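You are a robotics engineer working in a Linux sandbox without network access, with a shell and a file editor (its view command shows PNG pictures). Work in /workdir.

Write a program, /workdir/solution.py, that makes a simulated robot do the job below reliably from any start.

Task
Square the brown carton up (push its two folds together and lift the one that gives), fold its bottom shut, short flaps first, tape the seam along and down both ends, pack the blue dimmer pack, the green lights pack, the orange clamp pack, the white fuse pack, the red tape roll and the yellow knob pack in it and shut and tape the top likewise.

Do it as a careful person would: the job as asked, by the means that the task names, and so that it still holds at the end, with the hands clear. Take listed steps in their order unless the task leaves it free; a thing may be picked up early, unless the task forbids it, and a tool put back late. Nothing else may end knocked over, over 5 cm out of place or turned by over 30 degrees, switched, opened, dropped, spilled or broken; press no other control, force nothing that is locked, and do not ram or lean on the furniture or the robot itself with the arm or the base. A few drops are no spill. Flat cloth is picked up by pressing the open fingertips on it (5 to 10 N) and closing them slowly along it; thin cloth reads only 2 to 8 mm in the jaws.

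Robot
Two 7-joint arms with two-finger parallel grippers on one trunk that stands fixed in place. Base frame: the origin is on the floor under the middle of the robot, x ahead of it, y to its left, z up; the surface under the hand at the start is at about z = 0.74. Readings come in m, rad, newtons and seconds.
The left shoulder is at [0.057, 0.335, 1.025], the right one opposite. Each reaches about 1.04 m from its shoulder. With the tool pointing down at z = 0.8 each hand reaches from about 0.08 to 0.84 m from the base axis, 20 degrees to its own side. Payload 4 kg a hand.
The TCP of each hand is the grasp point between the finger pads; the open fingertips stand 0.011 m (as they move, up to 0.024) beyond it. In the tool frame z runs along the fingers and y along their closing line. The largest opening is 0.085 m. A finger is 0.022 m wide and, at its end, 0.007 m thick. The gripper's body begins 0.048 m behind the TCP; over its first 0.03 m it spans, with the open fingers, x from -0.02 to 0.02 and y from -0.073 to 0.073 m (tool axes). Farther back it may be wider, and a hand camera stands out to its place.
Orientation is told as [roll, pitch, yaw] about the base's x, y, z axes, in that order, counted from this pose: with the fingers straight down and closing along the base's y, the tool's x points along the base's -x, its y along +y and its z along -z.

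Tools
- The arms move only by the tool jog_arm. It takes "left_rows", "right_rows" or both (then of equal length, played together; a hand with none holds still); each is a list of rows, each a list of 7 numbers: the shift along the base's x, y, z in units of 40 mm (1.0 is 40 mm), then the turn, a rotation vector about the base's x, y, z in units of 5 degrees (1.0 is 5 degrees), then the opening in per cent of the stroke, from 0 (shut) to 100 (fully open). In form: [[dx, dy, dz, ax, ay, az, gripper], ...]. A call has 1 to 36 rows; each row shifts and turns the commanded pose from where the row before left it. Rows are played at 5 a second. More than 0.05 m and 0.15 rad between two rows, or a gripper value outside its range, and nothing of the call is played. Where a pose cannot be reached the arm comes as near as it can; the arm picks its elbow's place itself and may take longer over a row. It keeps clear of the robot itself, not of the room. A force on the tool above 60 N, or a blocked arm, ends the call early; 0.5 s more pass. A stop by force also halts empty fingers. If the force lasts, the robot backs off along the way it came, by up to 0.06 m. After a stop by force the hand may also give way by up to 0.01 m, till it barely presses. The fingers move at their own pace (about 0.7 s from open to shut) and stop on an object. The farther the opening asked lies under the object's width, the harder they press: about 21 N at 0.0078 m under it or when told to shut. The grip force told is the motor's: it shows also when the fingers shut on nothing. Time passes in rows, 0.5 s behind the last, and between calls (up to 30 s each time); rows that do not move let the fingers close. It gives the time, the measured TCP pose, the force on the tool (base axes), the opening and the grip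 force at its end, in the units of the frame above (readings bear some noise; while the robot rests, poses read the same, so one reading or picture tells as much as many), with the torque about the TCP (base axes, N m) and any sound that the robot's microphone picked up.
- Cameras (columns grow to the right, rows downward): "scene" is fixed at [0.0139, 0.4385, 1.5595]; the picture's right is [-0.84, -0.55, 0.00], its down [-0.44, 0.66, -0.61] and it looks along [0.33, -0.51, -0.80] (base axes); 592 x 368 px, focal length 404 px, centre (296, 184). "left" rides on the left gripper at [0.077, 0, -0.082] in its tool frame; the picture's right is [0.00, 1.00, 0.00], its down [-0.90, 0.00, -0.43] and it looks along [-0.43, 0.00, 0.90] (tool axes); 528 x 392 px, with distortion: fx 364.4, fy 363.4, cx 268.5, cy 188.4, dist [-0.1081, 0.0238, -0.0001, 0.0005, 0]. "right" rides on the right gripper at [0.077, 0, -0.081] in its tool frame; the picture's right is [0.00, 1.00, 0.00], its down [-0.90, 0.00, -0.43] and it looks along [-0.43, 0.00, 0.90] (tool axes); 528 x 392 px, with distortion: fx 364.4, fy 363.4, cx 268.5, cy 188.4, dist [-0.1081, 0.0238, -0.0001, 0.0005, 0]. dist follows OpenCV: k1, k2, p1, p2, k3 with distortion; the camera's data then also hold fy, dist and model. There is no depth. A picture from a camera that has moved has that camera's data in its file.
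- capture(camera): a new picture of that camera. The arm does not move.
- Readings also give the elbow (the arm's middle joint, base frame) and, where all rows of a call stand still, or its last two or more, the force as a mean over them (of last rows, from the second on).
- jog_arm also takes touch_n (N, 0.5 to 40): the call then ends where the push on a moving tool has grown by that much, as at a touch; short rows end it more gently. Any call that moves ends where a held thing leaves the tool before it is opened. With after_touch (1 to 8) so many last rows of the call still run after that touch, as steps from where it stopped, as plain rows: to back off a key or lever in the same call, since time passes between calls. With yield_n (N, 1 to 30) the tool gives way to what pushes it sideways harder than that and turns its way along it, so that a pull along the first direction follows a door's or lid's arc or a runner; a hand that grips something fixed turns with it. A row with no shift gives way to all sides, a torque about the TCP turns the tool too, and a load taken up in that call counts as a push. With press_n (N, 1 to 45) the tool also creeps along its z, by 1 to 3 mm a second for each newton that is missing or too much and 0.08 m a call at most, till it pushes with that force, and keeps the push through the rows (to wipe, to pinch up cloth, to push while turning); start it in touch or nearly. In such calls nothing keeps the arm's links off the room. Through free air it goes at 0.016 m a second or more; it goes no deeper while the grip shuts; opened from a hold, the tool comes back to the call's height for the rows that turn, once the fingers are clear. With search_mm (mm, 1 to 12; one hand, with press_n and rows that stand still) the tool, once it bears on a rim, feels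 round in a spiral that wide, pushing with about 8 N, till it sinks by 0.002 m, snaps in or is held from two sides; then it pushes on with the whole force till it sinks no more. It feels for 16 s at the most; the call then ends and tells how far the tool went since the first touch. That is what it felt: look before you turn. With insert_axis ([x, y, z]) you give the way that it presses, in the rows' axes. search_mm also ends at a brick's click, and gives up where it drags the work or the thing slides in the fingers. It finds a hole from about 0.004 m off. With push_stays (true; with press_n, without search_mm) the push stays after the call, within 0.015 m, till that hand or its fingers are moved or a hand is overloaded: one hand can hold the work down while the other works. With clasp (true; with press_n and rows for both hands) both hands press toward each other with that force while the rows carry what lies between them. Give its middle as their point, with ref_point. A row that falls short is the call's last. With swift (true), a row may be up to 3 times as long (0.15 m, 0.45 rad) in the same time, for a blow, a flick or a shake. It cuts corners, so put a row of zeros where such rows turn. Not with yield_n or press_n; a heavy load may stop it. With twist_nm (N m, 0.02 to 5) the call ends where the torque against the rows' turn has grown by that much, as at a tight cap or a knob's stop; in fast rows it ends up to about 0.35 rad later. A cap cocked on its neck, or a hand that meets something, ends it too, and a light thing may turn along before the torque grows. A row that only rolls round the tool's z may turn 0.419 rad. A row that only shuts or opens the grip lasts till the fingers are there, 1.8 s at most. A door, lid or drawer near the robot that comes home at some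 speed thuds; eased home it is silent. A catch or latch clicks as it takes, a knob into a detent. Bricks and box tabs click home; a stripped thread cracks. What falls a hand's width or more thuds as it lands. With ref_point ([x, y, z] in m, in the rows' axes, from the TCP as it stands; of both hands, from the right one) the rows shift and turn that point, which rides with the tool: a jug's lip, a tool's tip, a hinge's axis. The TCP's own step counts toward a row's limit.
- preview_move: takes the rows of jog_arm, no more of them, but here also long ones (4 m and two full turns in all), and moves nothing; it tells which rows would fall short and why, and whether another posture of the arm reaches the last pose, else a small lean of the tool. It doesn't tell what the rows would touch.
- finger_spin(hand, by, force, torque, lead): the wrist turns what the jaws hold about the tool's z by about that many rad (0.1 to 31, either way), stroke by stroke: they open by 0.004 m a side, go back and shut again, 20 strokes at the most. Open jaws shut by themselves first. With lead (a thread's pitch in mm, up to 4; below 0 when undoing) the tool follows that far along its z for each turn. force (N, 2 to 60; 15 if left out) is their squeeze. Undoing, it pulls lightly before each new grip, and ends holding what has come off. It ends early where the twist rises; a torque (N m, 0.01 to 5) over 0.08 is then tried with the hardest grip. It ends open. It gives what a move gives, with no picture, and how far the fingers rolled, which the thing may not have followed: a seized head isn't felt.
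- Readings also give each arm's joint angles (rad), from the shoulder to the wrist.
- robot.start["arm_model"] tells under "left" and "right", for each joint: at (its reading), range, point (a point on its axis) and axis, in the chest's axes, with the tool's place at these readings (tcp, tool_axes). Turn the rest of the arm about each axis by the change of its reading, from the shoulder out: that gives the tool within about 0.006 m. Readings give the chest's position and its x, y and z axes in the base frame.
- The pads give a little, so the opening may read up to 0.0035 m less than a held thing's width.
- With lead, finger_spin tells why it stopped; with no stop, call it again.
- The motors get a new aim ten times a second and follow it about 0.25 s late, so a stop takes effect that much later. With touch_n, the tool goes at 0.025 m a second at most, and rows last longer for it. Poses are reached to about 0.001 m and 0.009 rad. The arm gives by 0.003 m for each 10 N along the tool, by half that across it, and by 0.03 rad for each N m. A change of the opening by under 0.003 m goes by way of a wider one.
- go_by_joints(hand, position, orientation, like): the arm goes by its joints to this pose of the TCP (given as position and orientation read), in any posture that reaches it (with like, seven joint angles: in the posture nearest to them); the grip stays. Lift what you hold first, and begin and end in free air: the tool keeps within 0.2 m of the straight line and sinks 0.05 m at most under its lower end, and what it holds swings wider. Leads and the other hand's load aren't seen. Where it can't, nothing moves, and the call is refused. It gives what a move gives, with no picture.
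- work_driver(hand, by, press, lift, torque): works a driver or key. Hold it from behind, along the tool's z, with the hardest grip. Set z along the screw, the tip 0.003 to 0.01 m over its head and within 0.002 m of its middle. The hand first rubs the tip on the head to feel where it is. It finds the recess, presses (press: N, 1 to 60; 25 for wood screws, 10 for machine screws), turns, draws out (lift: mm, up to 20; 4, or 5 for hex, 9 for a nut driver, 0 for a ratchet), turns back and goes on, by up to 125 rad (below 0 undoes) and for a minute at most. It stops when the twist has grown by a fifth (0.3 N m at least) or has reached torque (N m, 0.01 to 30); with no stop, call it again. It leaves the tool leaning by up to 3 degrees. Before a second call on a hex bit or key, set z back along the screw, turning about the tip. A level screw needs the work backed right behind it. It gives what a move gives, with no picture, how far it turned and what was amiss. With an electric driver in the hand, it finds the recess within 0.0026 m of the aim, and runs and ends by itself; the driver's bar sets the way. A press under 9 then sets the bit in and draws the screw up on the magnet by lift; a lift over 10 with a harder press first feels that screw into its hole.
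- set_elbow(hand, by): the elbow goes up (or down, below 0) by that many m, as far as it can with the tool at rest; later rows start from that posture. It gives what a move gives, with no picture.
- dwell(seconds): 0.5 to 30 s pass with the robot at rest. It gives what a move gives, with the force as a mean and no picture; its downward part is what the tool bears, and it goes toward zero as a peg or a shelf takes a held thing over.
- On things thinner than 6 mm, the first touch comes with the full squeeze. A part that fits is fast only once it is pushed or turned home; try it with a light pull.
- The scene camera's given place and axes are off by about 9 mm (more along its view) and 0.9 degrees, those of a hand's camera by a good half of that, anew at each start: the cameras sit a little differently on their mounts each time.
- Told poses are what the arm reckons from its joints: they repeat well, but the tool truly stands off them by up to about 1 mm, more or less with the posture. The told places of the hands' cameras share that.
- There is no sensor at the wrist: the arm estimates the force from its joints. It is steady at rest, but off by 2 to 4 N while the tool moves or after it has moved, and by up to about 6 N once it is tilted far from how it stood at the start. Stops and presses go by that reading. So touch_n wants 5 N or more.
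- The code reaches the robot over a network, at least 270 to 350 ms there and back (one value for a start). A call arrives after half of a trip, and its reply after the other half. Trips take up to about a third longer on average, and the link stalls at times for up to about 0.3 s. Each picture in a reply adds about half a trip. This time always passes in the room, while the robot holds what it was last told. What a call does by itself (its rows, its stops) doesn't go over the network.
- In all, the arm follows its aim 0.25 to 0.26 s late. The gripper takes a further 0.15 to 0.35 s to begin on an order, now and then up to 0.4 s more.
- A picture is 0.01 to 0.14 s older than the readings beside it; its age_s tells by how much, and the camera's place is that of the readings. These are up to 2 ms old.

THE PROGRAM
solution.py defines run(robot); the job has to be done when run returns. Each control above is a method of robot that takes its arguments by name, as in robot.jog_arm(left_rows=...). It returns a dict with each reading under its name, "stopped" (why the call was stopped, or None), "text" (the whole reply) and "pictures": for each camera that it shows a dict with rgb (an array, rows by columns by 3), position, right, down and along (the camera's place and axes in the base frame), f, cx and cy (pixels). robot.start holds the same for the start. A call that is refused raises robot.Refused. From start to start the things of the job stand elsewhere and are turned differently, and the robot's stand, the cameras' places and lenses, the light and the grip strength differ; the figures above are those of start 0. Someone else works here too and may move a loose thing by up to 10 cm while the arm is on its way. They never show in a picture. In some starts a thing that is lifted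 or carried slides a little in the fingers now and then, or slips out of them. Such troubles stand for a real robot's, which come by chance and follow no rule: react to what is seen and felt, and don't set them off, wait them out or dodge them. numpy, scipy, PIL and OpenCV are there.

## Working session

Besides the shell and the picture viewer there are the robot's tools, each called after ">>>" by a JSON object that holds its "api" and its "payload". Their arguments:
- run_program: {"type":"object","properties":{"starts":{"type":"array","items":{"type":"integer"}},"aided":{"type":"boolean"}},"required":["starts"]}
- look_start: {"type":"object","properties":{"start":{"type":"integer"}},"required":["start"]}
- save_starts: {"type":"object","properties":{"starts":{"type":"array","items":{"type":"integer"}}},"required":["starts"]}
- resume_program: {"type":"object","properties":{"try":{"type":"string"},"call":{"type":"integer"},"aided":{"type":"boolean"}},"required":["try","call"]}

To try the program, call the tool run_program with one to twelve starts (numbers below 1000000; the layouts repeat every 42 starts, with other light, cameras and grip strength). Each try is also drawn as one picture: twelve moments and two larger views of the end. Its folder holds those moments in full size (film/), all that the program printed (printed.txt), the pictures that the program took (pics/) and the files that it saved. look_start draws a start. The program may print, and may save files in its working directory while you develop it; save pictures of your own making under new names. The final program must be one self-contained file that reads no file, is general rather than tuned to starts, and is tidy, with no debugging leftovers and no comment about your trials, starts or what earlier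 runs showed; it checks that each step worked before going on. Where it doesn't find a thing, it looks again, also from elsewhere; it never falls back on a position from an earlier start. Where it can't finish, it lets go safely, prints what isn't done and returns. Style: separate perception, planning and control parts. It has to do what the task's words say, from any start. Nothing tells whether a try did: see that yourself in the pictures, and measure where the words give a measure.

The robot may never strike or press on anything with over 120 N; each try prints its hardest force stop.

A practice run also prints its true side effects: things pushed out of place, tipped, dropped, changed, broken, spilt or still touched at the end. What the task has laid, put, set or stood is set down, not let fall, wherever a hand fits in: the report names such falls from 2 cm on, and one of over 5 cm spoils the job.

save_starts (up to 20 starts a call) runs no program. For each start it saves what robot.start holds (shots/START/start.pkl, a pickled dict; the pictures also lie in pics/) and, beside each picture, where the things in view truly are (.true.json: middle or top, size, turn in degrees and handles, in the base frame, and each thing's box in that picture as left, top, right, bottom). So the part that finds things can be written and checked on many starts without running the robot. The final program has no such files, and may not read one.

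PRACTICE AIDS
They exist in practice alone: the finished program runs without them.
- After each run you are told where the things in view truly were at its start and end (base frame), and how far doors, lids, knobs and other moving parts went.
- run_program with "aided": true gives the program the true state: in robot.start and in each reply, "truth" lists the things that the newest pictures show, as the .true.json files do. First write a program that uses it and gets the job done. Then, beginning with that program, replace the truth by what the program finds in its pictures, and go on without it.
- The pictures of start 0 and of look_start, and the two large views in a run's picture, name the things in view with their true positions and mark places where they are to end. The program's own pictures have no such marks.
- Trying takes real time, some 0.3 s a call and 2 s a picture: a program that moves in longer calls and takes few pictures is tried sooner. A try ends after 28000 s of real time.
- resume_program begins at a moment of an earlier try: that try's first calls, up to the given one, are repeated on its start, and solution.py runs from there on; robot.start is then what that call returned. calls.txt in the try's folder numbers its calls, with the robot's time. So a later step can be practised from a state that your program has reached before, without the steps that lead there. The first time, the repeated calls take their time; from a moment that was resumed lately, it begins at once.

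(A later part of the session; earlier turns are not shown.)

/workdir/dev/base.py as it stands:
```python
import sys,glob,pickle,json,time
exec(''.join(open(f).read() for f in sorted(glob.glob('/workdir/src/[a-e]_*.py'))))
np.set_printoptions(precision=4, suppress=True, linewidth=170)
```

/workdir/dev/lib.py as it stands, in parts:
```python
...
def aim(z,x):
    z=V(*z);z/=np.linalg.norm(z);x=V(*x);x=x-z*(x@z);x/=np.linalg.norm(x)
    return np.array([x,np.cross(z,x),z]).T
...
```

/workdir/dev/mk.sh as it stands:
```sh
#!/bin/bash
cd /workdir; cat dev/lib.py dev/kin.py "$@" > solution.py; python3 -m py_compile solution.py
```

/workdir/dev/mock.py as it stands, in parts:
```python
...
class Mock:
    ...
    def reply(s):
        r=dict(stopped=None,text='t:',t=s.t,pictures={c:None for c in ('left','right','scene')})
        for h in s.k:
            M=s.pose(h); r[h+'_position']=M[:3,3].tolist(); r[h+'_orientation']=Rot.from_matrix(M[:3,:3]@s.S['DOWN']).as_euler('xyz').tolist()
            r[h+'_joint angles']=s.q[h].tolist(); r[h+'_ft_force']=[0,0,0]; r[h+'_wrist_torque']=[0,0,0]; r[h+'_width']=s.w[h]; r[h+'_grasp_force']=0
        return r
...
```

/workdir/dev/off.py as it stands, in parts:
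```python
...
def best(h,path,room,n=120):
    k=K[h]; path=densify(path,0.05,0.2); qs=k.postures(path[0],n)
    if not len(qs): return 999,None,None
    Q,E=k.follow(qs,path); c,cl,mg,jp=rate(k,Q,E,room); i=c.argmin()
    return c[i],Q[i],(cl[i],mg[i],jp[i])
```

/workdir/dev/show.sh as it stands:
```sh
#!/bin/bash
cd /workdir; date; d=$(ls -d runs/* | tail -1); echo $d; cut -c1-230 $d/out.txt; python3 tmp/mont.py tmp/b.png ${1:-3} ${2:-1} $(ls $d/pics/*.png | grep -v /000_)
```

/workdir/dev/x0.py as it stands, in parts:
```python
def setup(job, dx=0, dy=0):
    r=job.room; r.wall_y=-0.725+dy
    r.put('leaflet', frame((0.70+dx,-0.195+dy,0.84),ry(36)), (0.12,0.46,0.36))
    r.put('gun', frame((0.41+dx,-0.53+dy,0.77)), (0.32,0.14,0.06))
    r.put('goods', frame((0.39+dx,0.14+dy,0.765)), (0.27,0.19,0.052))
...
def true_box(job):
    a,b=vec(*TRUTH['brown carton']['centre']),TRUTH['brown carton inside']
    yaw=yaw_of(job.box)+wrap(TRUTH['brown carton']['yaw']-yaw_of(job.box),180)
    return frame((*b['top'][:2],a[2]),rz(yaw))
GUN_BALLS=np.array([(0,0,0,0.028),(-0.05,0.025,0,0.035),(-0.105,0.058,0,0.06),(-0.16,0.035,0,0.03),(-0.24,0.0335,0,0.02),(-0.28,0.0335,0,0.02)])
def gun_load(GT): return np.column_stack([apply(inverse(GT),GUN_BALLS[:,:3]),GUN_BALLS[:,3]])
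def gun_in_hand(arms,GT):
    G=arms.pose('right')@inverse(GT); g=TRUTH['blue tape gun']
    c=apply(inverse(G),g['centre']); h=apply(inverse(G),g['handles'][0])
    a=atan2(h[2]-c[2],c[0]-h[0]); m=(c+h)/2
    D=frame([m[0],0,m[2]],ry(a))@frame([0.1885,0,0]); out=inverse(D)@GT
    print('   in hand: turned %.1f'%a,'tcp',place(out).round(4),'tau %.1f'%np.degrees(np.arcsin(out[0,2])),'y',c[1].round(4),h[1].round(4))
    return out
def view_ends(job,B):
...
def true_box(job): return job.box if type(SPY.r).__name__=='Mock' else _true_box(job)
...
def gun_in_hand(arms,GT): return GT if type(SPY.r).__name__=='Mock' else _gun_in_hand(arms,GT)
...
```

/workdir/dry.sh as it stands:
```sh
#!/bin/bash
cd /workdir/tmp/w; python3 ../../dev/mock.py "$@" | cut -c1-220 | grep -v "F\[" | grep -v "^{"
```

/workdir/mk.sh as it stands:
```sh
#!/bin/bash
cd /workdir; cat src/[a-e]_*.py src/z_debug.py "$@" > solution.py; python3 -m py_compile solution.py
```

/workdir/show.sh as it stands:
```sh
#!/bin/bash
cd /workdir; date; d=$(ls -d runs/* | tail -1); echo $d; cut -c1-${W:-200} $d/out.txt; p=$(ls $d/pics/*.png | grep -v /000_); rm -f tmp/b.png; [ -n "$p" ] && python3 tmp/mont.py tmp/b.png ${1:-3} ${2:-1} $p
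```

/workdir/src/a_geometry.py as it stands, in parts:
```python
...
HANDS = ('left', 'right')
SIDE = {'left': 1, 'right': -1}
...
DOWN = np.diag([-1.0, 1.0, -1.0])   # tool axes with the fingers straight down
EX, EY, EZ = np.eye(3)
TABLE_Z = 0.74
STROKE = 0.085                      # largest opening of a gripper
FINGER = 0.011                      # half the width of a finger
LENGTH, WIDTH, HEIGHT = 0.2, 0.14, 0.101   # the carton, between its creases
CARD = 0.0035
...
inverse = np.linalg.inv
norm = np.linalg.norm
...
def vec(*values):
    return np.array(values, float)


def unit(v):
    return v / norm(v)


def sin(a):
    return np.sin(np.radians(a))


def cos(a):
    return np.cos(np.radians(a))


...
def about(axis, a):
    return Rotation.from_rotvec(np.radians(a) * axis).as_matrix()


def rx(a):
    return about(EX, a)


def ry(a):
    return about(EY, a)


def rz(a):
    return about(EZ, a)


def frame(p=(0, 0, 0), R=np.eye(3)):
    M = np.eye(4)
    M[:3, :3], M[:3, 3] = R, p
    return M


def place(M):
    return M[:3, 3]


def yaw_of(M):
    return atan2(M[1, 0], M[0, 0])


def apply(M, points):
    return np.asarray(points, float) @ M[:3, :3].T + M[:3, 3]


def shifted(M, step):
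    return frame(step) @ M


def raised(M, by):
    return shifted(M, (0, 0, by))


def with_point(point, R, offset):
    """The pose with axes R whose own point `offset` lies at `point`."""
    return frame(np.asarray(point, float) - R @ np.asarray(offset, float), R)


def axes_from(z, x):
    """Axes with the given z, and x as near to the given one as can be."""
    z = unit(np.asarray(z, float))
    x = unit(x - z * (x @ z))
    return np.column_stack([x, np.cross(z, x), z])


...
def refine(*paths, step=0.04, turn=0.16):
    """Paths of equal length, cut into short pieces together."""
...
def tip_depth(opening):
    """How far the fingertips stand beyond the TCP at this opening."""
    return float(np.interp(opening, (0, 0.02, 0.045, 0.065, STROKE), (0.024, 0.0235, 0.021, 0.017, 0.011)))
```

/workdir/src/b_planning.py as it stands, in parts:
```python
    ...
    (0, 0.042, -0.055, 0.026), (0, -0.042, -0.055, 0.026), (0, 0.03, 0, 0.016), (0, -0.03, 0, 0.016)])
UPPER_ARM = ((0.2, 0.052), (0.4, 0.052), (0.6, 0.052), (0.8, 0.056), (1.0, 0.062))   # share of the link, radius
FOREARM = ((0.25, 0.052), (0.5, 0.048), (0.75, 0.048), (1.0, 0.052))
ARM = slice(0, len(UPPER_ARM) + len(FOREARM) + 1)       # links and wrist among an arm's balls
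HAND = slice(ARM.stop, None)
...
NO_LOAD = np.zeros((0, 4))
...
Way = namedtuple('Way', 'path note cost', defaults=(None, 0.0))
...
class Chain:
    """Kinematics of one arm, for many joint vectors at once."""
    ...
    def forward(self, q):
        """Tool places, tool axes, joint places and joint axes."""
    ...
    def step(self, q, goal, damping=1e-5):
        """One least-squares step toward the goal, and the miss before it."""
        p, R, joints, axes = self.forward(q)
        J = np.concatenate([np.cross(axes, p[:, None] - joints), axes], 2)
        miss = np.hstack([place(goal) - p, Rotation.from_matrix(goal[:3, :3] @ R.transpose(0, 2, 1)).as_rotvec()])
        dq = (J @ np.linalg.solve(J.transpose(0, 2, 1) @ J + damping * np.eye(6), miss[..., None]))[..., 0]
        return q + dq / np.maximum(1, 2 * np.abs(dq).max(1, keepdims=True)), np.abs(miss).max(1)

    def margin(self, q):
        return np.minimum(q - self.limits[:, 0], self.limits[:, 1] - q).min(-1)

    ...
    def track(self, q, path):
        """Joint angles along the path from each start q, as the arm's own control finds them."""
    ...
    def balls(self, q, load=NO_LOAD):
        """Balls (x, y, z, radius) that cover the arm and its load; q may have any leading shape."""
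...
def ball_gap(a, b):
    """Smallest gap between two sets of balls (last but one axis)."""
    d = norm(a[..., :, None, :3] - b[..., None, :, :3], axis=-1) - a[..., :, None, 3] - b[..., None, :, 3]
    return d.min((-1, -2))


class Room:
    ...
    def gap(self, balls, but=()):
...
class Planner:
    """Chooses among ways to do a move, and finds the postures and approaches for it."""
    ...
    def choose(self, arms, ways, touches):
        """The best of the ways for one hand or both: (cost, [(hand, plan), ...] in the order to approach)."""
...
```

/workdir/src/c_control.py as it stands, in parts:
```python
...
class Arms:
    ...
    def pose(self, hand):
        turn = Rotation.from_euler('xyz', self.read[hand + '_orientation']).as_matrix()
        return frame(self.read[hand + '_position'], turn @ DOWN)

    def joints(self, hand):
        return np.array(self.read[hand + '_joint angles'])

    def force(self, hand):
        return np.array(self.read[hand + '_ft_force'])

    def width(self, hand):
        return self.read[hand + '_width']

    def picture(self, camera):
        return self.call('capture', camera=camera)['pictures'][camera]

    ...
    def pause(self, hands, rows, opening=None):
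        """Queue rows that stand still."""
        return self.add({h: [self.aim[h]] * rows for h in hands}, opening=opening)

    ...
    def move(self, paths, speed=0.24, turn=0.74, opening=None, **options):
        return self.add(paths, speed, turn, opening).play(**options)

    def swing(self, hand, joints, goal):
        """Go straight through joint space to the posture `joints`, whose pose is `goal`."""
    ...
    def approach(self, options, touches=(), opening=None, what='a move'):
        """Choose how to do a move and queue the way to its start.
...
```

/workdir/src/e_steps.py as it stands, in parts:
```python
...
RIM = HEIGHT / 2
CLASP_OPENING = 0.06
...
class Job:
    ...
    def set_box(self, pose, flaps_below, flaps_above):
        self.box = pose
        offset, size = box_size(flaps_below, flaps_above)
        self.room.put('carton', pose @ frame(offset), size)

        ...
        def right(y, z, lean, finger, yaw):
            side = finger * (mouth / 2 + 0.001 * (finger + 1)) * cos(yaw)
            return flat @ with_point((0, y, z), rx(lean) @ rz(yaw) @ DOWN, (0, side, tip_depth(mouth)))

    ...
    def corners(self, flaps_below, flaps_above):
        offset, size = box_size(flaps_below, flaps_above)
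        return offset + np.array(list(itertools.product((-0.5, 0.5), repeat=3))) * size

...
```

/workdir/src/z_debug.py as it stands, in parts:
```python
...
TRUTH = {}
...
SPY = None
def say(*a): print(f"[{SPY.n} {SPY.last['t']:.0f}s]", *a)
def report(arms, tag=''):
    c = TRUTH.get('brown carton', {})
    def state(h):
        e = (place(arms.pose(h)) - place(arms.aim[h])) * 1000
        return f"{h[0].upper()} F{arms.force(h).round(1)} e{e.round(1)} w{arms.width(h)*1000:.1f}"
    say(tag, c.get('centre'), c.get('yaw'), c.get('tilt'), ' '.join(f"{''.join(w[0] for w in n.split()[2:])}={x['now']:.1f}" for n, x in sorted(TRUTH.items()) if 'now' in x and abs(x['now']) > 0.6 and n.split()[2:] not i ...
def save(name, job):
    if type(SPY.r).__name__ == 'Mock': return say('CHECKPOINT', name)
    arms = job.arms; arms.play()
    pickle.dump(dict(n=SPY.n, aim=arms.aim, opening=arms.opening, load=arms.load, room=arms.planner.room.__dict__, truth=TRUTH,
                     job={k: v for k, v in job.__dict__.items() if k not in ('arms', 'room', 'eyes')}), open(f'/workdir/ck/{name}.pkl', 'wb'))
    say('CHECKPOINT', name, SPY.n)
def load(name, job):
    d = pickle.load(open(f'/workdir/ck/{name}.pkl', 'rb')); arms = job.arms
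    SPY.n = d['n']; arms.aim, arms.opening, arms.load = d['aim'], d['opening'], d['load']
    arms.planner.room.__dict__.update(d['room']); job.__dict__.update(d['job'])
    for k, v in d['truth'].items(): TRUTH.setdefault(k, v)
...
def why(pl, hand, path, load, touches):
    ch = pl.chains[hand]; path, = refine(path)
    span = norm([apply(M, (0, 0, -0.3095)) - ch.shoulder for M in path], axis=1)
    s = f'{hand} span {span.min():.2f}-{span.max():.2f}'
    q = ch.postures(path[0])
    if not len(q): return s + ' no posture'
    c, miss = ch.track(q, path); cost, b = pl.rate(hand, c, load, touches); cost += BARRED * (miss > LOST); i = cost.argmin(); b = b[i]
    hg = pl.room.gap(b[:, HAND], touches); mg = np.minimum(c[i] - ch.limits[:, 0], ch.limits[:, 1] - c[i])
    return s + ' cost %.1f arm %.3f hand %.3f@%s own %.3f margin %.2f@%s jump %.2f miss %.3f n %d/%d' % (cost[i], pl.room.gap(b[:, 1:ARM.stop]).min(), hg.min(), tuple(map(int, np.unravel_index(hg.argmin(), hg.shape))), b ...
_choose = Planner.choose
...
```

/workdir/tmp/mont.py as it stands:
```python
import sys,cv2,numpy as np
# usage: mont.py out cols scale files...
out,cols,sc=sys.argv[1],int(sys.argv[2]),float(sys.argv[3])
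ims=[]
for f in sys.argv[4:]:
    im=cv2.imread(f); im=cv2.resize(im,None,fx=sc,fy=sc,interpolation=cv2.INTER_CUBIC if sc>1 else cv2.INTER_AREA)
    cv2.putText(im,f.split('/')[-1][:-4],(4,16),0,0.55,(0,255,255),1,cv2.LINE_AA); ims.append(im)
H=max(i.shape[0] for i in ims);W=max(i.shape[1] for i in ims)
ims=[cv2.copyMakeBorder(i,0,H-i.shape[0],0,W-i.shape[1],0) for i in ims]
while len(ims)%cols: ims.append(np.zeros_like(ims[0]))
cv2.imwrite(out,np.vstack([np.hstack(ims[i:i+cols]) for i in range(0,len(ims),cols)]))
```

```bash
cd /workdir; ls runs/035_start61/pics runs/034*/pics | head -30; python3 - <<'E'
import cv2,glob,numpy as np
fs=sorted(glob.glob('/workdir/runs/035_start61/pics/*right.png'))+['/workdir/runs/040_start61/pics/069_right.png']
print(fs)
ims=[cv2.imread(f) for f in fs]
cv2.imwrite('/workdir/tmp/b.png',np.hstack(ims))
E
```

```text
runs/034_start1/pics:
000_left.json
000_left.png
000_right.json
000_right.png
000_scene.json
000_scene.png
002_left.json
002_left.png
003_right.json
003_right.png
004_scene.json
004_scene.png

runs/034_start10/pics:
000_left.json
000_left.png
000_right.json
000_right.png
000_scene.json
000_scene.png
002_left.json
002_left.png
003_right.json
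003_right.png
004_scene.json
004_scene.png

runs/034_start12/pics:
000_left.json
['/workdir/runs/035_start61/pics/000_right.png', '/workdir/runs/035_start61/pics/003_right.png', '/workdir/runs/040_start61/pics/069_right.png']
```

View /workdir/tmp/b.png

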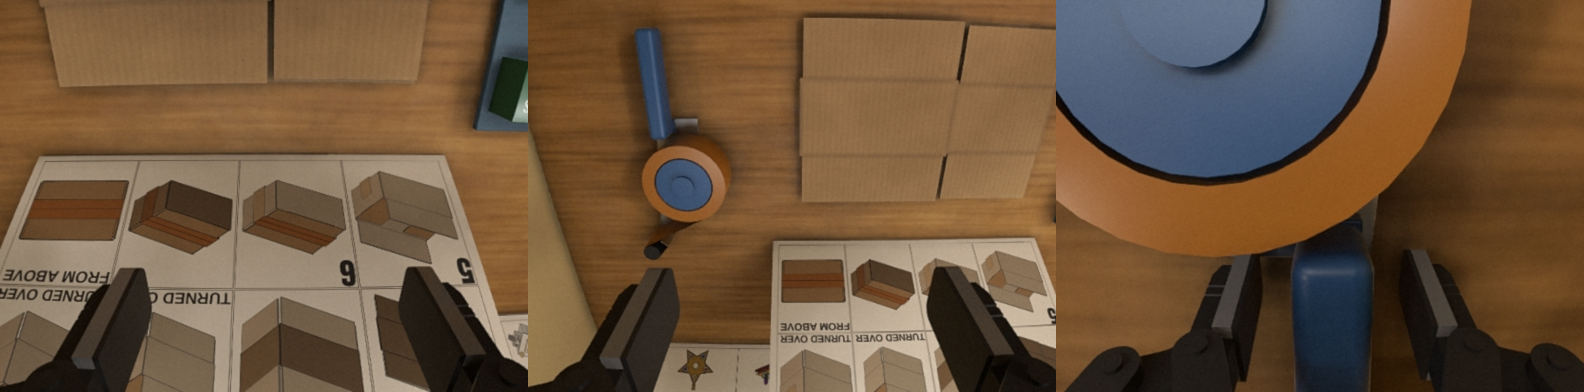

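```bash
cd /workdir; cat > dev/x12.py <<'E'
def gun_pose(arms,GT):
    arms.picture('right'); G=arms.pose('right')@inverse(GT); g=TRUTH['blue tape gun']
    c=apply(inverse(G),g['centre']); h=apply(inverse(G),g['handles'][0])
    print('      gun centre',((c-vec(-0.1415,0.0505,0))*1000).round(1),'handle',(h*1000).round(1),'age',SPY.n-g['at'])
def swivel(ch,q,goal,by):
    """posture for the same pose with the elbow turned by `by` rad of null-space motion"""
    q=q[None].copy()
    for i in range(int(abs(by)/0.02)):
        p,R,j,a=ch.forward(q); J=np.concatenate([np.cross(a,p[:,None]-j),a],2)[0].T
        n=np.linalg.svd(J)[2][-1]
        if i==0: last=n*np.sign(n[0])*np.sign(by)
        last=n*np.sign(n@last); q,_=ch.step(q+0.02*last,goal)
    return ch.step(q,goal)[0][0]
def main(robot):
    job=Job(robot); arms=job.arms; load('near',job); GT=job.GT
    B=job.box
    top=RIM+CARD/2; end=LENGTH/2+CARD; r=0.012
    def W(x,z,phi): return B@frame((x,0,z),ry(phi)@rx(90))@GT
    def rep(t,pic=False):
        if pic: arms.picture('scene')
        G=inverse(B)@arms.pose('right')@inverse(GT); R=B[:3,:3].T; c=TRUTH['brown carton']
        say(t,'roller',((place(G)-vec(0,0,top))*1000).round(1),'F',(R@arms.force('right')).round(1),'M',(R@arms.read['right_wrist_torque']).round(2),'FL',(R@arms.force('left')).round(1),'w%.1f'%(1000*arms.width('right')),c['centre'],c['yaw'],c['tilt'],arms.joints('right').round(2))
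    ch=arms.planner.chains['right']; phi=37; best=[]
    path,=refine([arms.aim['right'],W(-end-r-0.009,top,phi),W(-end-r,top-0.05,phi)])
    for by in (-0.4,-0.2,0.02,0.2,0.4):
        q=swivel(ch,arms.joints('right'),arms.aim['right'],by); c,m=ch.track(q[None],path); b=ch.balls(c,arms.load['right'])[0]
        own=ball_gap(b[:,:5],b[:,HAND]).min(); print(by,q.round(2),own,b[0,4]); best.append((own,by,q))
    _,by,q=max(best,key=lambda t:t[0])
    arms.swing('right',swivel(ch,arms.joints('right'),arms.aim['right'],by/2),arms.aim['right']); rep('swung')
    arms.swing('right',q,arms.aim['right']); rep('swung'); gun_pose(arms,GT); save('near2',job)
    arms.move({'right':[W(-end+0.002,top+r-0.004,phi),W(-end-0.012,top+r-0.001,phi),W(-end-r-0.009,top+0.002,phi),W(-end-r-0.008,top-0.014,phi)]},speed=0.03); rep('corner')
    arms.move({'right':W(-end-r+0.008,top-0.014,phi)},speed=0.03); rep('in'); gun_pose(arms,GT)
    for z in (-0.025,-0.035,-0.045):
        arms.move({'right':W(-end-r+0.008,top+z,phi)},speed=0.03); rep(f'z {z}')
    rep('',1); gun_pose(arms,GT)
    for phi in (42,46,49,52,55,58):
        arms.move({'right':W(-end-r+0.008,top-0.045,phi)},speed=0.03,turn=0.2); rep(f'phi {phi}')
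    rep('',1)
    for x,z in ((0.005,-0.045),(0.04,-0.045)):
        arms.move({'right':W(-end-r-x,top+z,55)},speed=0.03); rep(f'away {x}')
    rep('',1); gun_pose(arms,GT)
    arms.move({'right':[W(-end-r-0.04,top+0.05,70),shifted(W(-end-r-0.04,top+0.05,70),(0.1,-0.12,0))]},speed=0.05); rep('gone',1); save('cut',job)
    view_ends(job,B)
E
./mk.sh dev/x0.py dev/x12.py
```

```text
(no output)
```

>>> {"api": "resume_program", "payload": {"try": "042_start61", "call": 88, "aided": true}}

```text
start 61: the program ran to its end; ended at 269 s after 35 calls; force stops 0; side effects: ct gun is still touched; picture: runs/043_start61/film.png
truly, at the start (base frame, m): brown carton middle [0.37, -0.125, 0.742], turned -90.0 degrees; blue dimmer pack middle [0.49, 0.192, 0.771], turned -88.0 degrees; brown carton inside top [0.325, -0.125, 0.813], turned -90.0 degrees; green lights pack middle [0.49, 0.086, 0.771], turned -92.0 degrees; orange clamp pack middle [0.39, 0.192, 0.766], turned -93.0 degrees; white fuse pack middle [0.39, 0.086, 0.762], turned -86.0 degrees; red tape roll middle [0.292, 0.192, 0.76], turned -90.0 degrees; yellow knob pack middle [0.292, 0.086, 0.765], turned -94.0 degrees; carton leaflet middle [0.66, -0.195, 0.873], turned -90.0 degrees; brown carton front top flap middle [0.456, -0.125, 0.742], turned to 0.0 degrees (shut 90.0, open 0.0); brown carton left top flap middle [0.452, -0.095, 0.748], turned to 0.0 degrees (shut 90.0, open 0.0); brown carton back top flap middle [0.456, -0.265, 0.751], turned to 0.0 degrees (shut 90.0, open 0.0); brown carton left wall middle [0.37, -0.095, 0.748], turned to 2.0 degrees (shut 90.0, open 0.0); brown carton back wall middle [0.37, -0.265, 0.751], turned to 178.0 degrees (shut 90.0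, open 0.0); goods board middle [0.39, 0.14, 0.745], turned -90.0 degrees; brown carton left bottom flap middle [0.288, -0.095, 0.748], turned to 0.0 degrees (shut 90.0, open 0.0)
truly, at the end (base frame, m): brown carton middle [0.351, -0.111, 0.861], turned -138.0 degrees; blue dimmer pack middle [0.49, 0.192, 0.771], turned -88.0 degrees; brown carton inside top [0.399, -0.165, 0.906], turned -138.0 degrees; green lights pack middle [0.49, 0.086, 0.771], turned -92.0 degrees; orange clamp pack middle [0.39, 0.192, 0.766], turned -93.0 degrees; yellow knob pack middle [0.292, 0.086, 0.765], turned -94.0 degrees; blue tape gun middle [0.382, -0.395, 1.112], turned 38.0 degrees; brown carton right bottom flap middle [0.348, -0.212, 0.905], turned to 95.3 degrees (shut 90.0, open 0.0); brown carton right wall middle [0.32, -0.235, 0.861], turned to 87.2 degrees (shut 90.0, open 0.0); brown carton front bottom flap middle [0.375, -0.138, 0.912], turned to 90.4 degrees (shut 90.0, open 0.0); brown carton back bottom flap middle [0.418, -0.196, 0.912], turned to 90.0 degrees (shut 90.0, open 0.0); brown carton back wall middle [0.441, -0.222, 0.861], turned to 92.8 degrees (shut 90.0, open 0.0); brown carton right top flap middle [0.32, -0.234, 0.779], turned to -0.0 degrees (shut 90.0, open 0.0); brown carton front top flap middle [0.351, -0.111, 0.775], turned to 0.9 degrees (shut 90.0, open 0.0); carton leaflet middle [0.66, -0.195, 0.873], turned -90.0 degrees; goods board middle [0.39, 0.14, 0.745], turned -90.0 degrees
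truly, parts that move: brown carton front top flap turns from 90 (shut) to 0 (open) degrees: 0 at the start, -0.3 to 0.9 on the way, 0.9 at the end; brown carton left top flap turns from 90 (shut) to 0 (open) degrees: 0 at the start, 0 to 0 on the way, 0 at the end; brown carton back top flap turns from 90 (shut) to 0 (open) degrees: 0 at the start, 0 to 0 on the way, 0 at the end; brown carton left wall turns from 90 (shut) to 0 (open) degrees: 2 at the start, 2 to 87.2 on the way, 87.2 at the end; brown carton back wall turns from 90 (shut) to 0 (open) degrees: 178 at the start, 92.8 to 178 on the way, 92.8 at the end; brown carton left bottom flap turns from 90 (shut) to 0 (open) degrees: 0 at the start, 0 to 90.6 on the way, 90 at the end; brown carton right bottom flap turns from 90 (shut) to 0 (open) degrees: 95.4 at the start, 95.3 to 95.4 on the way, 95.3 at the end; brown carton back bottom flap turns from 90 (shut) to 0 (open) degrees: 88.5 at the start, 88.5 to 90.3 on the way, 90 at the end
```

```bash
cd /workdir; W=170 ./show.sh 4 0.8; d=$(ls -d runs/* | tail -1); python3 tmp/mont.py tmp/b.png 3 1 $d/pics/*left.png $d/pics/*scene.png
```

```text
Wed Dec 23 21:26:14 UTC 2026
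runs/043_start61
-0.4 [ 1.64 -0.48  2.35  2.11 -0.38  1.67  0.41] 0.017698644197904383 [ 0.0883 -0.5182  1.4004  0.062 ]
-0.2 [ 1.74 -0.44  2.5   2.1  -0.39  1.71  0.48] 0.0146952128337328 [ 0.1048 -0.4998  1.4074  0.062 ]
0.02 [ 1.85 -0.41  2.66  2.1  -0.4   1.74  0.55] 0.011964695629610344 [ 0.1217 -0.4823  1.4124  0.062 ]
0.2 [ 1.95 -0.39  2.8   2.1  -0.4   1.77  0.61] 0.010089417482378554 [ 0.1348 -0.4695  1.4149  0.062 ]
0.4 [ 2.07 -0.38  2.95  2.09 -0.41  1.79  0.66] 0.008299780005740161 [ 0.1487 -0.4566  1.4164  0.062 ]
[89 212s] swung roller [-87.2  -1.2   7.3] F [-0.2 -2.3  3.8] M [ 0.18 -0.66  0.5 ] FL [ 1.2  0.1 10.3] w22.4 [0.351, -0.112, 0.861] -138.0 90 [ 1.73 -0.44  2.51  2.11 -0
[90 214s] swung roller [-87.2  -0.9   7.3] F [ 0.5 -2.7  2.8] M [ 0.25 -0.65  0.51] FL [ 1.4  0.5 10.8] w22.4 [0.351, -0.112, 0.861] -138.0 90 [ 1.72 -0.44  2.49  2.11 -0
      gun centre [-1.3  2.2  1.5] handle [-235.6   32.5   -0.9] age 0
[91 214s] CHECKPOINT near2 91
  [92] TEXT ['the right upper arm leant on something, up to 32 N']
[92 217s] corner roller [-125.8    0.4  -14.9] F [ 0.8 -4.8 -4. ] M [0.67 0.5  0.8 ] FL [ 1.2  1.  11.2] w23.1 [0.351, -0.112, 0.861] -138.0 90 [ 1.59 -0.52  2.42  2.12 -
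  [93] TEXT ['heard: rip']
[93 219s] in roller [-112.4    0.9  -17.4] F [-5.8 -0.9 -4.8] M [0.14 1.08 0.43] FL [ 1.5 -0.4 10.6] w22.7 [0.351, -0.112, 0.861] -138.0 90 [ 1.62 -0.51  2.41  2.13 -0.31
      gun centre [ 1.7 -1.7  3.7] handle [-234.1   34.1   -0. ] age 0
[95 220s] z -0.025 roller [-112.4    0.8  -27.9] F [-3.7 -2.2 -5.6] M [0.51 1.   0.78] FL [ 1.7 -0.2 10.5] w22.7 [0.351, -0.112, 0.861] -138.0 90 [ 1.63 -0.54  2.41  2.14
  [96] TEXT ['heard: rip']
[96 222s] z -0.035 roller [-112.     0.5  -38.3] F [-2.1 -3.4 -4. ] M [0.42 1.11 0.97] FL [ 1.7 -0.1 11. ] w22.7 [0.351, -0.112, 0.861] -138.0 90 [ 1.64 -0.57  2.41  2.14
[97 223s] z -0.045 roller [-111.6    1.   -48.1] F [-2.5 -4.7 -4.4] M [0.51 0.94 0.82] FL [ 2.   0.1 10.9] w23.1 [0.351, -0.112, 0.861] -138.0 90 [ 1.67 -0.59  2.44  2.15
[98 223s]  roller [-111.6    1.   -48.1] F [-2.5 -4.7 -4.4] M [0.51 0.94 0.82] FL [ 2.   0.1 10.9] w23.1 [0.351, -0.112, 0.861] -138.0 90 [ 1.67 -0.59  2.44  2.15 -0.28  
      gun centre [ 1.4 -2.1  4.4] handle [-234.5   35.    -0.5] age 0
[100 225s] phi 42 roller [-110.9    0.9  -46.6] F [-4.8 -2.7 -5.1] M [0.42 1.01 0.41] FL [ 1.5  0.3 10.5] w23.1 [0.351, -0.112, 0.861] -138.0 90 [ 1.7  -0.53  2.43  2.14 
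  [101] TEXT ['heard: snap']
[101 227s] phi 46 roller [-111.2    0.4  -46.4] F [-5.4 -2.3 -6.3] M [0.46 0.76 0.35] FL [ 1.8  0.4 10.6] w23.1 [0.351, -0.112, 0.861] -138.0 90 [ 1.74 -0.48  2.41  2.12 
[102 228s] phi 49 roller [-112.4    1.4  -46.8] F [-3.6 -1.  -4.4] M [0.25 1.1  0.57] FL [ 1.7 -0.1 10.2] w23.1 [0.351, -0.112, 0.861] -138.0 90 [ 1.78 -0.46  2.4   2.1  
[103 229s] phi 52 roller [-113.2    1.4  -46.5] F [-4.7 -1.3 -5.2] M [0.24 1.22 0.56] FL [ 1.7 -0.1 10.5] w23.1 [0.351, -0.112, 0.861] -138.0 90 [ 1.82 -0.43  2.4   2.08 
[104 230s] phi 55 roller [-114.     1.6  -46.6] F [-4.8 -1.1 -4.2] M [0.37 1.17 0.6 ] FL [ 1.7  0.9 10.8] w23.1 [0.351, -0.112, 0.861] -138.0 90 [ 1.88 -0.41  2.42  2.06 
[105 232s] phi 58 roller [-114.8    1.3  -46.3] F [-6.2 -2.4 -4.2] M [0.39 1.29 0.42] FL [1.8 0.  9.9] w23.1 [0.351, -0.112, 0.861] -138.0 90 [ 1.92 -0.39  2.41  2.03 -0.
[106 232s]  roller [-114.8    1.3  -46.3] F [-6.2 -2.4 -4.2] M [0.39 1.29 0.42] FL [1.8 0.  9.9] w23.1 [0.351, -0.112, 0.861] -138.0 90 [ 1.92 -0.39  2.41  2.03 -0.39  1.
[107 234s] away 0.005 roller [-120.6    0.4  -44.3] F [ 1.6 -2.3 -5.2] M [0.54 0.52 0.74] FL [ 1.7  0.2 10.1] w22.4 [0.351, -0.112, 0.861] -138.0 90 [ 1.82 -0.41  2.41  2
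[108 236s] away 0.04 roller [-156.5    0.1  -45. ] F [ 1.2 -2.6 -5.1] M [0.52 0.45 0.49] FL [ 1.5  0.  10.3] w22.4 [0.351, -0.112, 0.861] -138.0 90 [ 1.75 -0.39  2.44  2.
[109 236s]  roller [-156.5    0.1  -45. ] F [ 1.2 -2.6 -5.1] M [0.52 0.45 0.49] FL [ 1.5  0.  10.3] w22.4 [0.351, -0.112, 0.861] -138.0 90 [ 1.75 -0.39  2.44  2.08 -0.29 
      gun centre [ 1.8 -1.3  3.5] handle [-234.1   34.4   -0.8] age 0
[112 243s] gone roller [-161.7 -155.4   50.2] F [ 1.6 -0.1 -5.9] M [0.3  0.66 0.52] FL [ 1.3  0.1 11. ] w22.4 [0.351, -0.112, 0.861] -138.0 90 [ 1.86 -0.87  1.74  1.28 -0
[112 243s] CHECKPOINT cut 112
[113 246s]   plan 0.1s cost 0.9 [('l', '0.9', 0, 0, [1.1, 0.5, 0.5, 1.5, 2.8, -1.0, 1.9])]
[117 255s]   plan 0.2s cost 1.6 [('l', '1.0', 0, 0, [1.4, 0.6, 0.3, 1.3, -0.1, 1.0, 1.3])]
```

View /workdir/tmp/b.png

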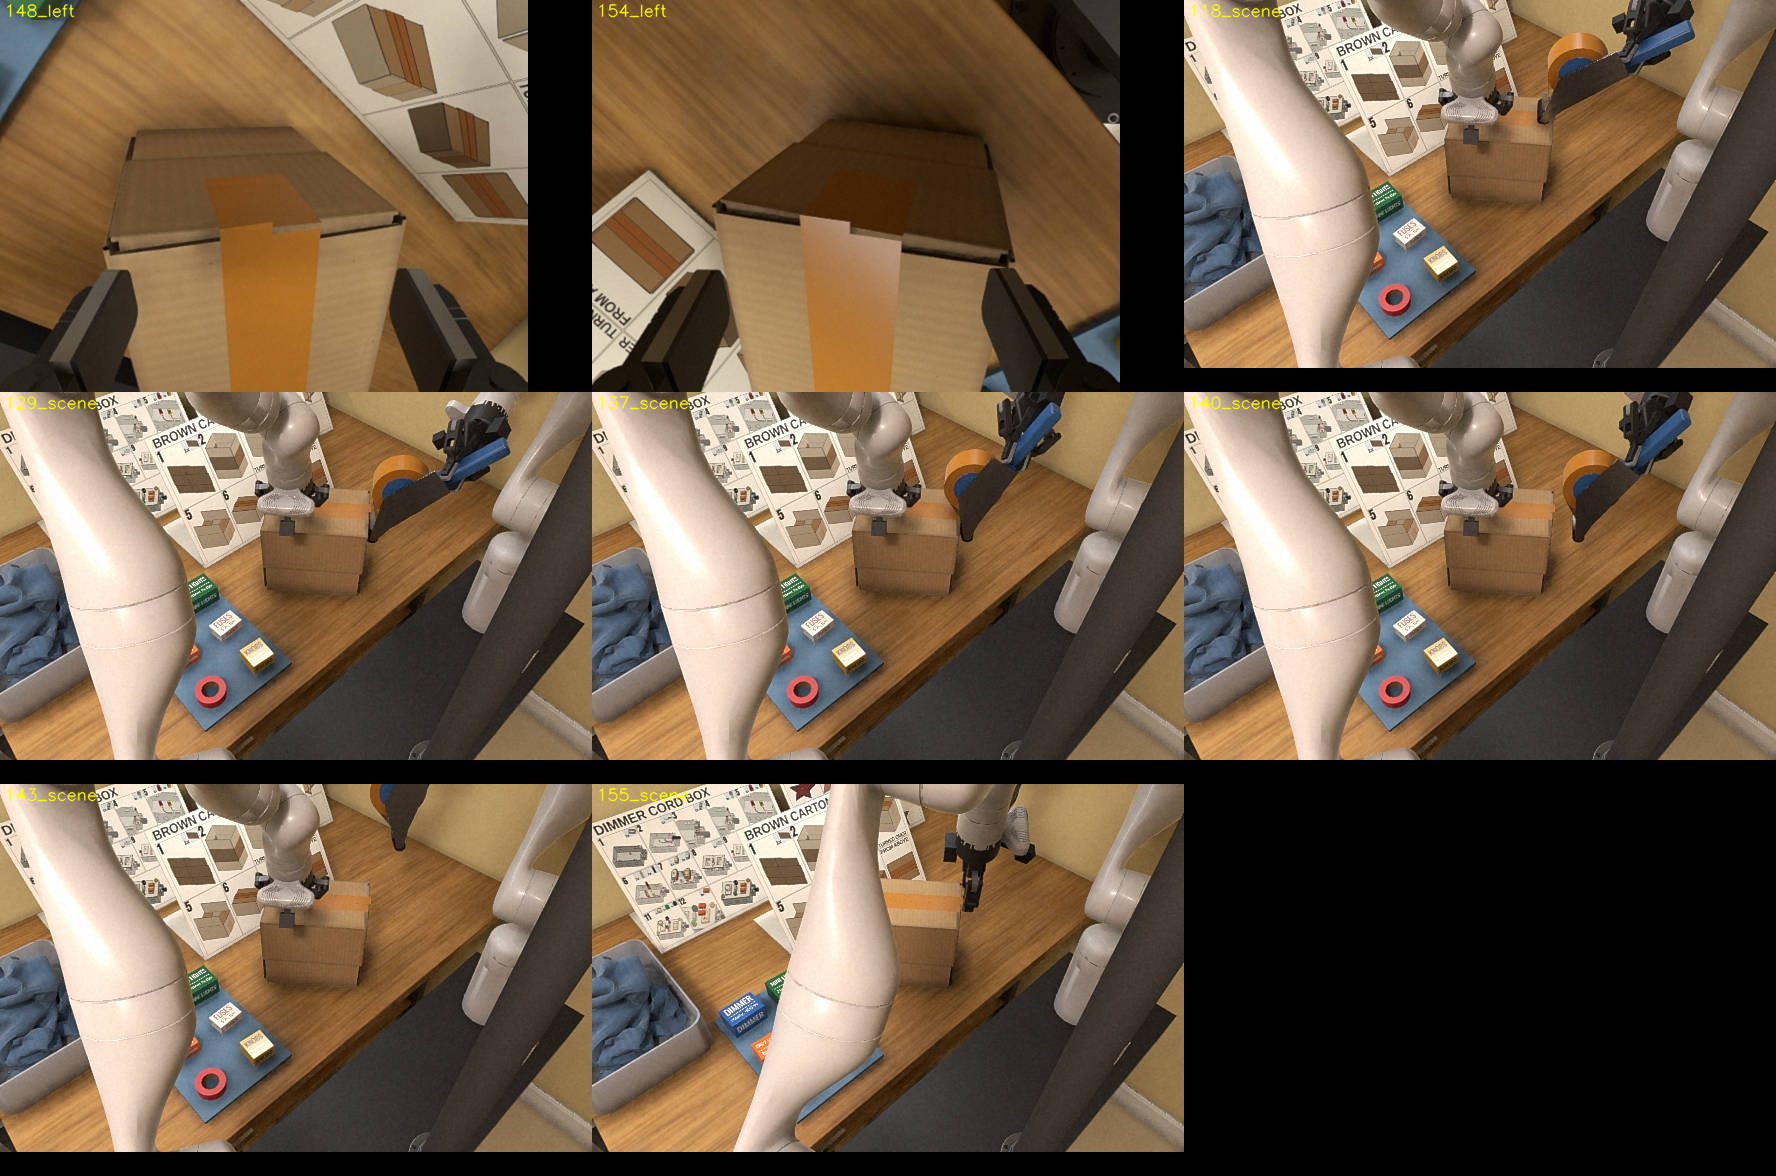

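```bash
cd /workdir; python3 - <<'E'
exec(open('/workdir/dev/base.py').read())
st=pickle.load(open('shots/19/start.pkl','rb')); ch=Chain(st['arm_model']['right'],np.array(st['chest position']))
GT=pickle.load(open('ck/cut.pkl','rb'))['job']['GT']
for run,ns in (('042',(88,89,90,92,94)),('043',(90,92,93,95,97))):
  for l in open(f'runs/{run}_start61/log.txt'):
    n,name,k,r=eval(l)
    if n in ns:
        q=np.array(r['right_joint angles']); p,R,j,a=ch.forward(q[None]); G=frame(p[0],R[0])@inverse(GT)
        e=apply(G,(-0.295,0.0335,0)); S,E=j[0,1],j[0,3]; u=unit(E-S); t=(e-S)@u; d=e-S-u*t
        print(run,n,'along %.3f dist %.3f'%(t,norm(d)),'on J2 axis %.3f'%(d@a[0,1]),'J4 axis %.3f'%(d@a[0,3]),e)
print(np.array(st['arm_model']['right']['point']))
E
```

```text
042 89 along 0.101 dist 0.076 on J2 axis -0.068 J4 axis 0.037 [ 0.1428 -0.4007  1.0948]
042 90 along 0.098 dist 0.083 on J2 axis -0.078 J4 axis 0.049 [ 0.1537 -0.3892  1.0961]
042 92 along 0.089 dist 0.084 on J2 axis -0.078 J4 axis 0.046 [ 0.1544 -0.3902  1.0827]
042 94 along 0.067 dist 0.088 on J2 axis -0.076 J4 axis 0.040 [ 0.1534 -0.3892  1.0523]
043 90 along 0.116 dist 0.097 on J2 axis -0.096 J4 axis 0.070 [ 0.1717 -0.3709  1.1234]
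043 92 along 0.105 dist 0.079 on J2 axis -0.077 J4 axis 0.045 [ 0.1465 -0.395   1.1053]
043 93 along 0.101 dist 0.088 on J2 axis -0.087 J4 axis 0.056 [ 0.1578 -0.3834  1.1057]
043 95 along 0.092 dist 0.088 on J2 axis -0.086 J4 axis 0.053 [ 0.1575 -0.3836  1.0943]
043 97 along 0.079 dist 0.090 on J2 axis -0.086 J4 axis 0.049 [ 0.159  -0.3841  1.0747]
[[ 0.06   -0.33   -0.1284]
 [ 0.0579 -0.3349  0.    ]
 [ 0.1461 -0.3795  0.1859]
 [ 0.2342 -0.4129  0.3741]
 [ 0.3996 -0.3002  0.3156]
 [ 0.4849 -0.2455  0.2847]
 [ 0.4848 -0.2453  0.1172]]
```

```bash
cd /workdir; python3 - <<'E'
import re
p='src/b_planning.py'; s=open(p).read()
s=s.replace("UPPER_ARM = ((0.2, 0.052), (0.4, 0.052), (0.6, 0.052), (0.8, 0.056), (1.0, 0.062))   # share of the link, radius",
"UPPER_ARM = ((0.1, 0.06), (0.25, 0.06), (0.42, 0.056), (0.6, 0.052), (0.8, 0.056), (1.0, 0.062))   # share, radius")
open(p,'w').write(s)
p='src/z_debug.py'; s=open(p).read()
s=s.replace("""    arms.planner.room.__dict__.update(d['room'])""","""    if type(SPY.r).__name__ == 'Mock':
        import glob
        rows = [eval(l) for f in sorted(glob.glob('/workdir/runs/*/log.txt'))[-6:] for l in open(f)]
        r = [r for n, _, _, r in rows if n <= d['n'] and all(norm(vec(*r[h + '_position']) - place(d['aim'][h])) < 0.02 for h in HANDS)][-1]
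        for h in HANDS: SPY.r.q[h] = np.array(r[h + '_joint angles']); SPY.r.cmd[h] = d['aim'][h]
        arms.read = SPY.r.reply()
    arms.planner.room.__dict__.update(d['room'])""")
s=s.replace("ball_gap(b[:, :5], b[:, HAND])","ball_gap(b[:, :len(UPPER_ARM)], b[:, HAND])")
open(p,'w').write(s)
E
sed -i 's/(-0.28,0.0335,0,0.02)\])/(-0.285,0.0335,0,0.027)])/' dev/x0.py
cat > dev/x13.py <<'E'
def clasp_grip(normal, lean, slant, side, point):
    """Both fingertips on a wall; the hand stands `slant` degrees off it, toward `lean`, and may rock past 90."""
    R = axes_from(-(normal * sin(slant) + lean * cos(slant)), side * (normal * cos(slant) - lean * sin(slant)))
    edge = np.sign(cos(slant))
    return with_point(point + lean * FINGER * edge, R, (-FINGER * side * edge, 0, tip_depth(CLASP_OPENING)))
def flip_ways(job,goal_spot,goal_yaw,mid_yaw,axis,sense,zc=-0.02):
    B=job.box; y0=yaw_of(B); corners=job.corners(1,0); t=np.linspace(0,1,27)
    half=(WIDTH if axis[1] else LENGTH)/2+CARD
    turn=np.interp(t,(0,1),(0,180*sense))
    yaw=np.interp(t,(0,0.25,0.75,1),(y0,mid_yaw,mid_yaw,goal_yaw))
    poses=[frame((*(place(B)[:2]*(1-s)+np.array(goal_spot)*s),0),rz(a)@about(axis,b)) for s,a,b in zip(t,yaw,turn)]
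    low=[raised(P,TABLE_Z-apply(P,corners)[:,2].min()) for P in poses]
    course=[B]+[raised(P,0.015) for P in low]+[low[-1]]
    tt=np.r_[0,t,1]; ways={h:[] for h in HANDS}
    for h in HANDS:
        n=axis*SIDE[h]
        for side,s0,s1 in ((1,33,60),(1,47,60),(1,60,60),(1,70,70),(-1,60,33),(-1,60,47),(-1,60,60),(-1,70,70)):
            slant=np.interp(tt,(0,0.3,0.7,1),(s0,80,100,180-s1))
            g=lambda s,gap: clasp_grip(n,EZ,s,side,EZ*zc+n*(half+gap))
            first,last=B@g(slant[0],0.022),course[-1]@g(slant[-1],0.022)
            ways[h].append(Way([raised(first,0.1),first]+[P@g(s,-0.006) for P,s in zip(course,slant)]+[last,raised(last,0.1)],(side,s0,s1)))
    return ways,course[-1]
def main(robot):
    job=Job(robot); arms=job.arms; load('cut',job); GT=job.GT; arms.load['right']=gun_load(GT)
    arms.move({'left':[raised(arms.aim['left'],0.03),shifted(raised(arms.aim['left'],0.08),(0,0.15,0))]},opening={'left':STROKE})
    G0=frame([0.5515,-0.5755,0.769]); nose=frame((0.012,0,-0.029))
    R=(G0@frame(R=ry(-14)@rz(180)@DOWN))[:3,:3]
    def swung(a): return frame(place(G0@nose@frame(R=ry(a))@inverse(nose)@GT),R)
    path=[raised(swung(21.7),0.1),raised(swung(21.7),0.005)]+[swung(a) for a in (21.7,15,10,5,0)]
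    arms.approach({'right':[Way(path)]},('gun','table'))
    arms.move({'right':path[1]},speed=0.1,carrying=True); report(arms,'above'); arms.picture('right'); gun_in_hand(arms,GT)
    for P in path[2:]:
        arms.move({'right':P},speed=0.04,carrying=True); report(arms,'lower')
    arms.picture('right'); gun_in_hand(arms,GT); print(TRUTH['blue tape gun'])
    arms.pause(['right'],4,{'right':0.05}).move({'right':raised(path[-1],0.12)}); arms.picture('right'); print(TRUTH['blue tape gun'])
    arms.load['right']=NO_LOAD; setup(job); job.set_box(true_box(job),1,0); save('laid',job)
    if type(SPY.r).__name__=='Mock':
      for axis,mid,gy in ((EY,0,42),(EY,15,42),(EY,25,42),(EY,10,10),(EX,90,90),(EX,75,42)):
        for sense in (1,-1):
            ways,goal=flip_ways(job,(0.40,-0.16),gy,mid,axis,sense); print(axis,mid,gy,sense)
            c,o=arms.planner.choose(arms,ways,('carton',)); print([p.way.note for h,p in o or ()])
E
./mk.sh dev/x0.py dev/x13.py; NOWHY=1 ./dry.sh 19
```

```text
===== 19
[113 2s]   plan 0.1s cost 100.0 []
Traceback (most recent call last):
  File "solution.py", line 741, in run
    try: main(SPY)
         ~~~~^^^^^
  File "solution.py", line 834, in main
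    arms.approach({'right':[Way(path)]},('gun','table'))
    ~~~~~~~~~~~~~^^^^^^^^^^^^^^^^^^^^^^^^^^^^^^^^^^^^^^^
  File "solution.py", line 498, in approach
    raise Trouble('no arm posture for ' + what)
Trouble: no arm posture for a move
```

```bash
cd /workdir; ./dry.sh 19 | head -5; python3 - <<'E'
exec(open('/workdir/dev/base.py').read())
d=pickle.load(open('ck/cut.pkl','rb')); print(d['room']['wall_y'],list(d['room']['blocks']),d['aim']['right'])
E
```

```text
===== 19
[113 2s]   plan 0.1s cost 100.0 []
      0 right span 0.31-0.39 cost 0.5 arm 0.052 hand 0.079@(7, 12) own 0.215 margin 0.22@(8, 3) jump 0.12 miss 0.005 n 37/9
Traceback (most recent call last):
  File "solution.py", line 741, in run
-0.725 ['leaflet', 'goods', 'carton'] [[ 0.597  -0.6983 -0.3949  0.3525]
 [-0.248  -0.6288  0.737  -0.4115]
 [-0.763  -0.342  -0.5485  1.1576]
 [ 0.      0.      0.      1.    ]]
```

```bash
cd /workdir; python3 - <<'E'
import glob,numpy as np
np.set_printoptions(precision=2,suppress=True,linewidth=150)
for f in sorted(glob.glob('runs/*/log.txt'))[-7:]:
    prev=None
    for l in open(f):
        n,name,k,r=eval(l)
        if name=='go_by_joints' and prev:
            h=k['hand']; q=np.array(r[h+'_joint angles']); print(f[5:8],n,h[0],'diff',q-k['like'],'move %.1f'%np.abs(q-prev[h+'_joint angles']).max(),'dt %.1f'%(r['t']-prev['t']))
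        prev=r
E
```

```text
039 14 l diff [ 0.  0. -0.  0. -0. -0.  0.] move 0.6 dt 4.9
039 15 l diff [ 0.  0. -0. -0.  0.  0.  0.] move 0.6 dt 2.9
039 17 r diff [-0.08  0.01 -0.06 -0.   -0.05 -0.01  0.04] move 1.0 dt 4.0
039 18 r diff [-0.   -0.01 -0.01  0.    0.01  0.01 -0.01] move 0.9 dt 3.8
039 19 r diff [-0.08 -0.04 -0.12  0.01  0.06  0.04 -0.08] move 0.9 dt 3.7
039 34 r diff [-0.11 -0.02 -0.15  0.    0.02  0.02 -0.05] move 0.7 dt 2.9
039 35 r diff [-0.05  0.02 -0.02  0.   -0.01 -0.02  0.03] move 0.8 dt 3.0
040 39 l diff [ 0.03 -0.02  0.07  0.   -0.06 -0.03  0.03] move 0.8 dt 3.7
040 40 l diff [ 0.12  0.02  0.1   0.   -0.03  0.02  0.04] move 0.9 dt 3.6
040 41 l diff [ 0.08 -0.03  0.12  0.   -0.09 -0.02  0.08] move 0.8 dt 3.5
040 43 r diff [-0.19  0.   -0.19  0.01 -0.01  0.    0.01] move 1.0 dt 3.7
040 44 r diff [-0.06 -0.02 -0.09  0.01  0.06  0.03 -0.05] move 1.0 dt 3.9
040 45 r diff [-0.04 -0.02 -0.08  0.01  0.04 -0.   -0.05] move 0.9 dt 3.6
040 63 l diff [-0.01  0.01 -0.02  0.    0.03  0.01 -0.02] move 0.8 dt 4.0
040 64 l diff [-0.01  0.   -0.02  0.01  0.02  0.   -0.01] move 0.8 dt 3.3
040 65 l diff [-0.01 -0.   -0.01  0.    0.   -0.    0.  ] move 0.8 dt 3.3
041 69 r diff [-0.01  0.01  0.02  0.02 -0.02 -0.02  0.01] move 1.0 dt 3.9
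043 90 r diff [ 0.08  0.04  0.14  0.   -0.02  0.04  0.1 ] move 0.0 dt 1.5
043 114 l diff [-0.   -0.   -0.01  0.   -0.01  0.01  0.01] move 1.0 dt 4.3
043 115 l diff [-0. -0. -0. -0.  0. -0.  0.] move 1.1 dt 4.0
043 118 l diff [-0.02 -0.01 -0.04  0.01  0.01  0.02  0.  ] move 0.9 dt 4.3
043 119 l diff [-0.02 -0.01 -0.03  0.01  0.05 -0.   -0.04] move 0.9 dt 3.7
043 120 l diff [-0.03 -0.   -0.06 -0.01  0.05  0.   -0.04] move 1.0 dt 3.7
```

```bash
cd /workdir; cat >> src/z_debug.py <<'E'
_rate = Planner.rate
def _spy_rate(self, hand, course, load, touches=None):
    cost, b = _rate(self, hand, course, load, touches)
    if os.environ.get('LEAD') and touches is None:
        ch = self.chains[hand]; i = cost.argmin(); hg = self.room.gap(b[i][:, HAND]); ag = self.room.gap(b[i][:, 1:ARM.stop]); own = ball_gap(b[i][:, :len(UPPER_ARM)], b[i][:, HAND])
        print('      lead', hand, len(course), 'cost %.1f arm %.3f@%s hand %.3f@%s own %.3f@%d margin %.2f jump %.2f' % (cost[i], ag.min(), np.unravel_index(ag.argmin(), ag.shape)[0], hg.min(), tuple(map(int, np.unravel_index(hg.argmin(), hg.shape))), own.min(), own.argmin(), ch.margin(course[i]).min(), np.abs(np.diff(course[i], axis=0)).max()))
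    return cost, b
Planner.rate = _spy_rate
E
./mk.sh dev/x0.py dev/x13.py; LEAD=1 ./dry.sh 19 | head -12
```

```text
===== 19
      lead right 1 cost 103.5 arm 0.019@9 hand 0.084@(0, 10) own 0.136@2 margin -0.01 jump 0.15
      lead right 1 cost 204.8 arm 0.012@13 hand 0.084@(0, 10) own 0.119@3 margin -0.14 jump 0.14
      lead right 1 cost 103.1 arm 0.033@15 hand 0.080@(1, 10) own 0.147@0 margin -0.01 jump 0.11
      lead right 14 cost 103.0 arm 0.033@0 hand 0.073@(15, 10) own 0.147@0 margin -0.01 jump 0.06
      lead right 14 cost 105.4 arm 0.033@0 hand 0.084@(0, 10) own 0.109@3 margin -0.28 jump 0.15
[113 2s]   plan 0.1s cost 100.0 []
      0 right span 0.31-0.39 cost 0.5 arm 0.052 hand 0.079@(7, 12) own 0.215 margin 0.22@(8, 3) jump 0.12 miss 0.005 n 37/9
Traceback (most recent call last):
  File "solution.py", line 741, in run
    try: main(SPY)
         ~~~~^^^^^
```

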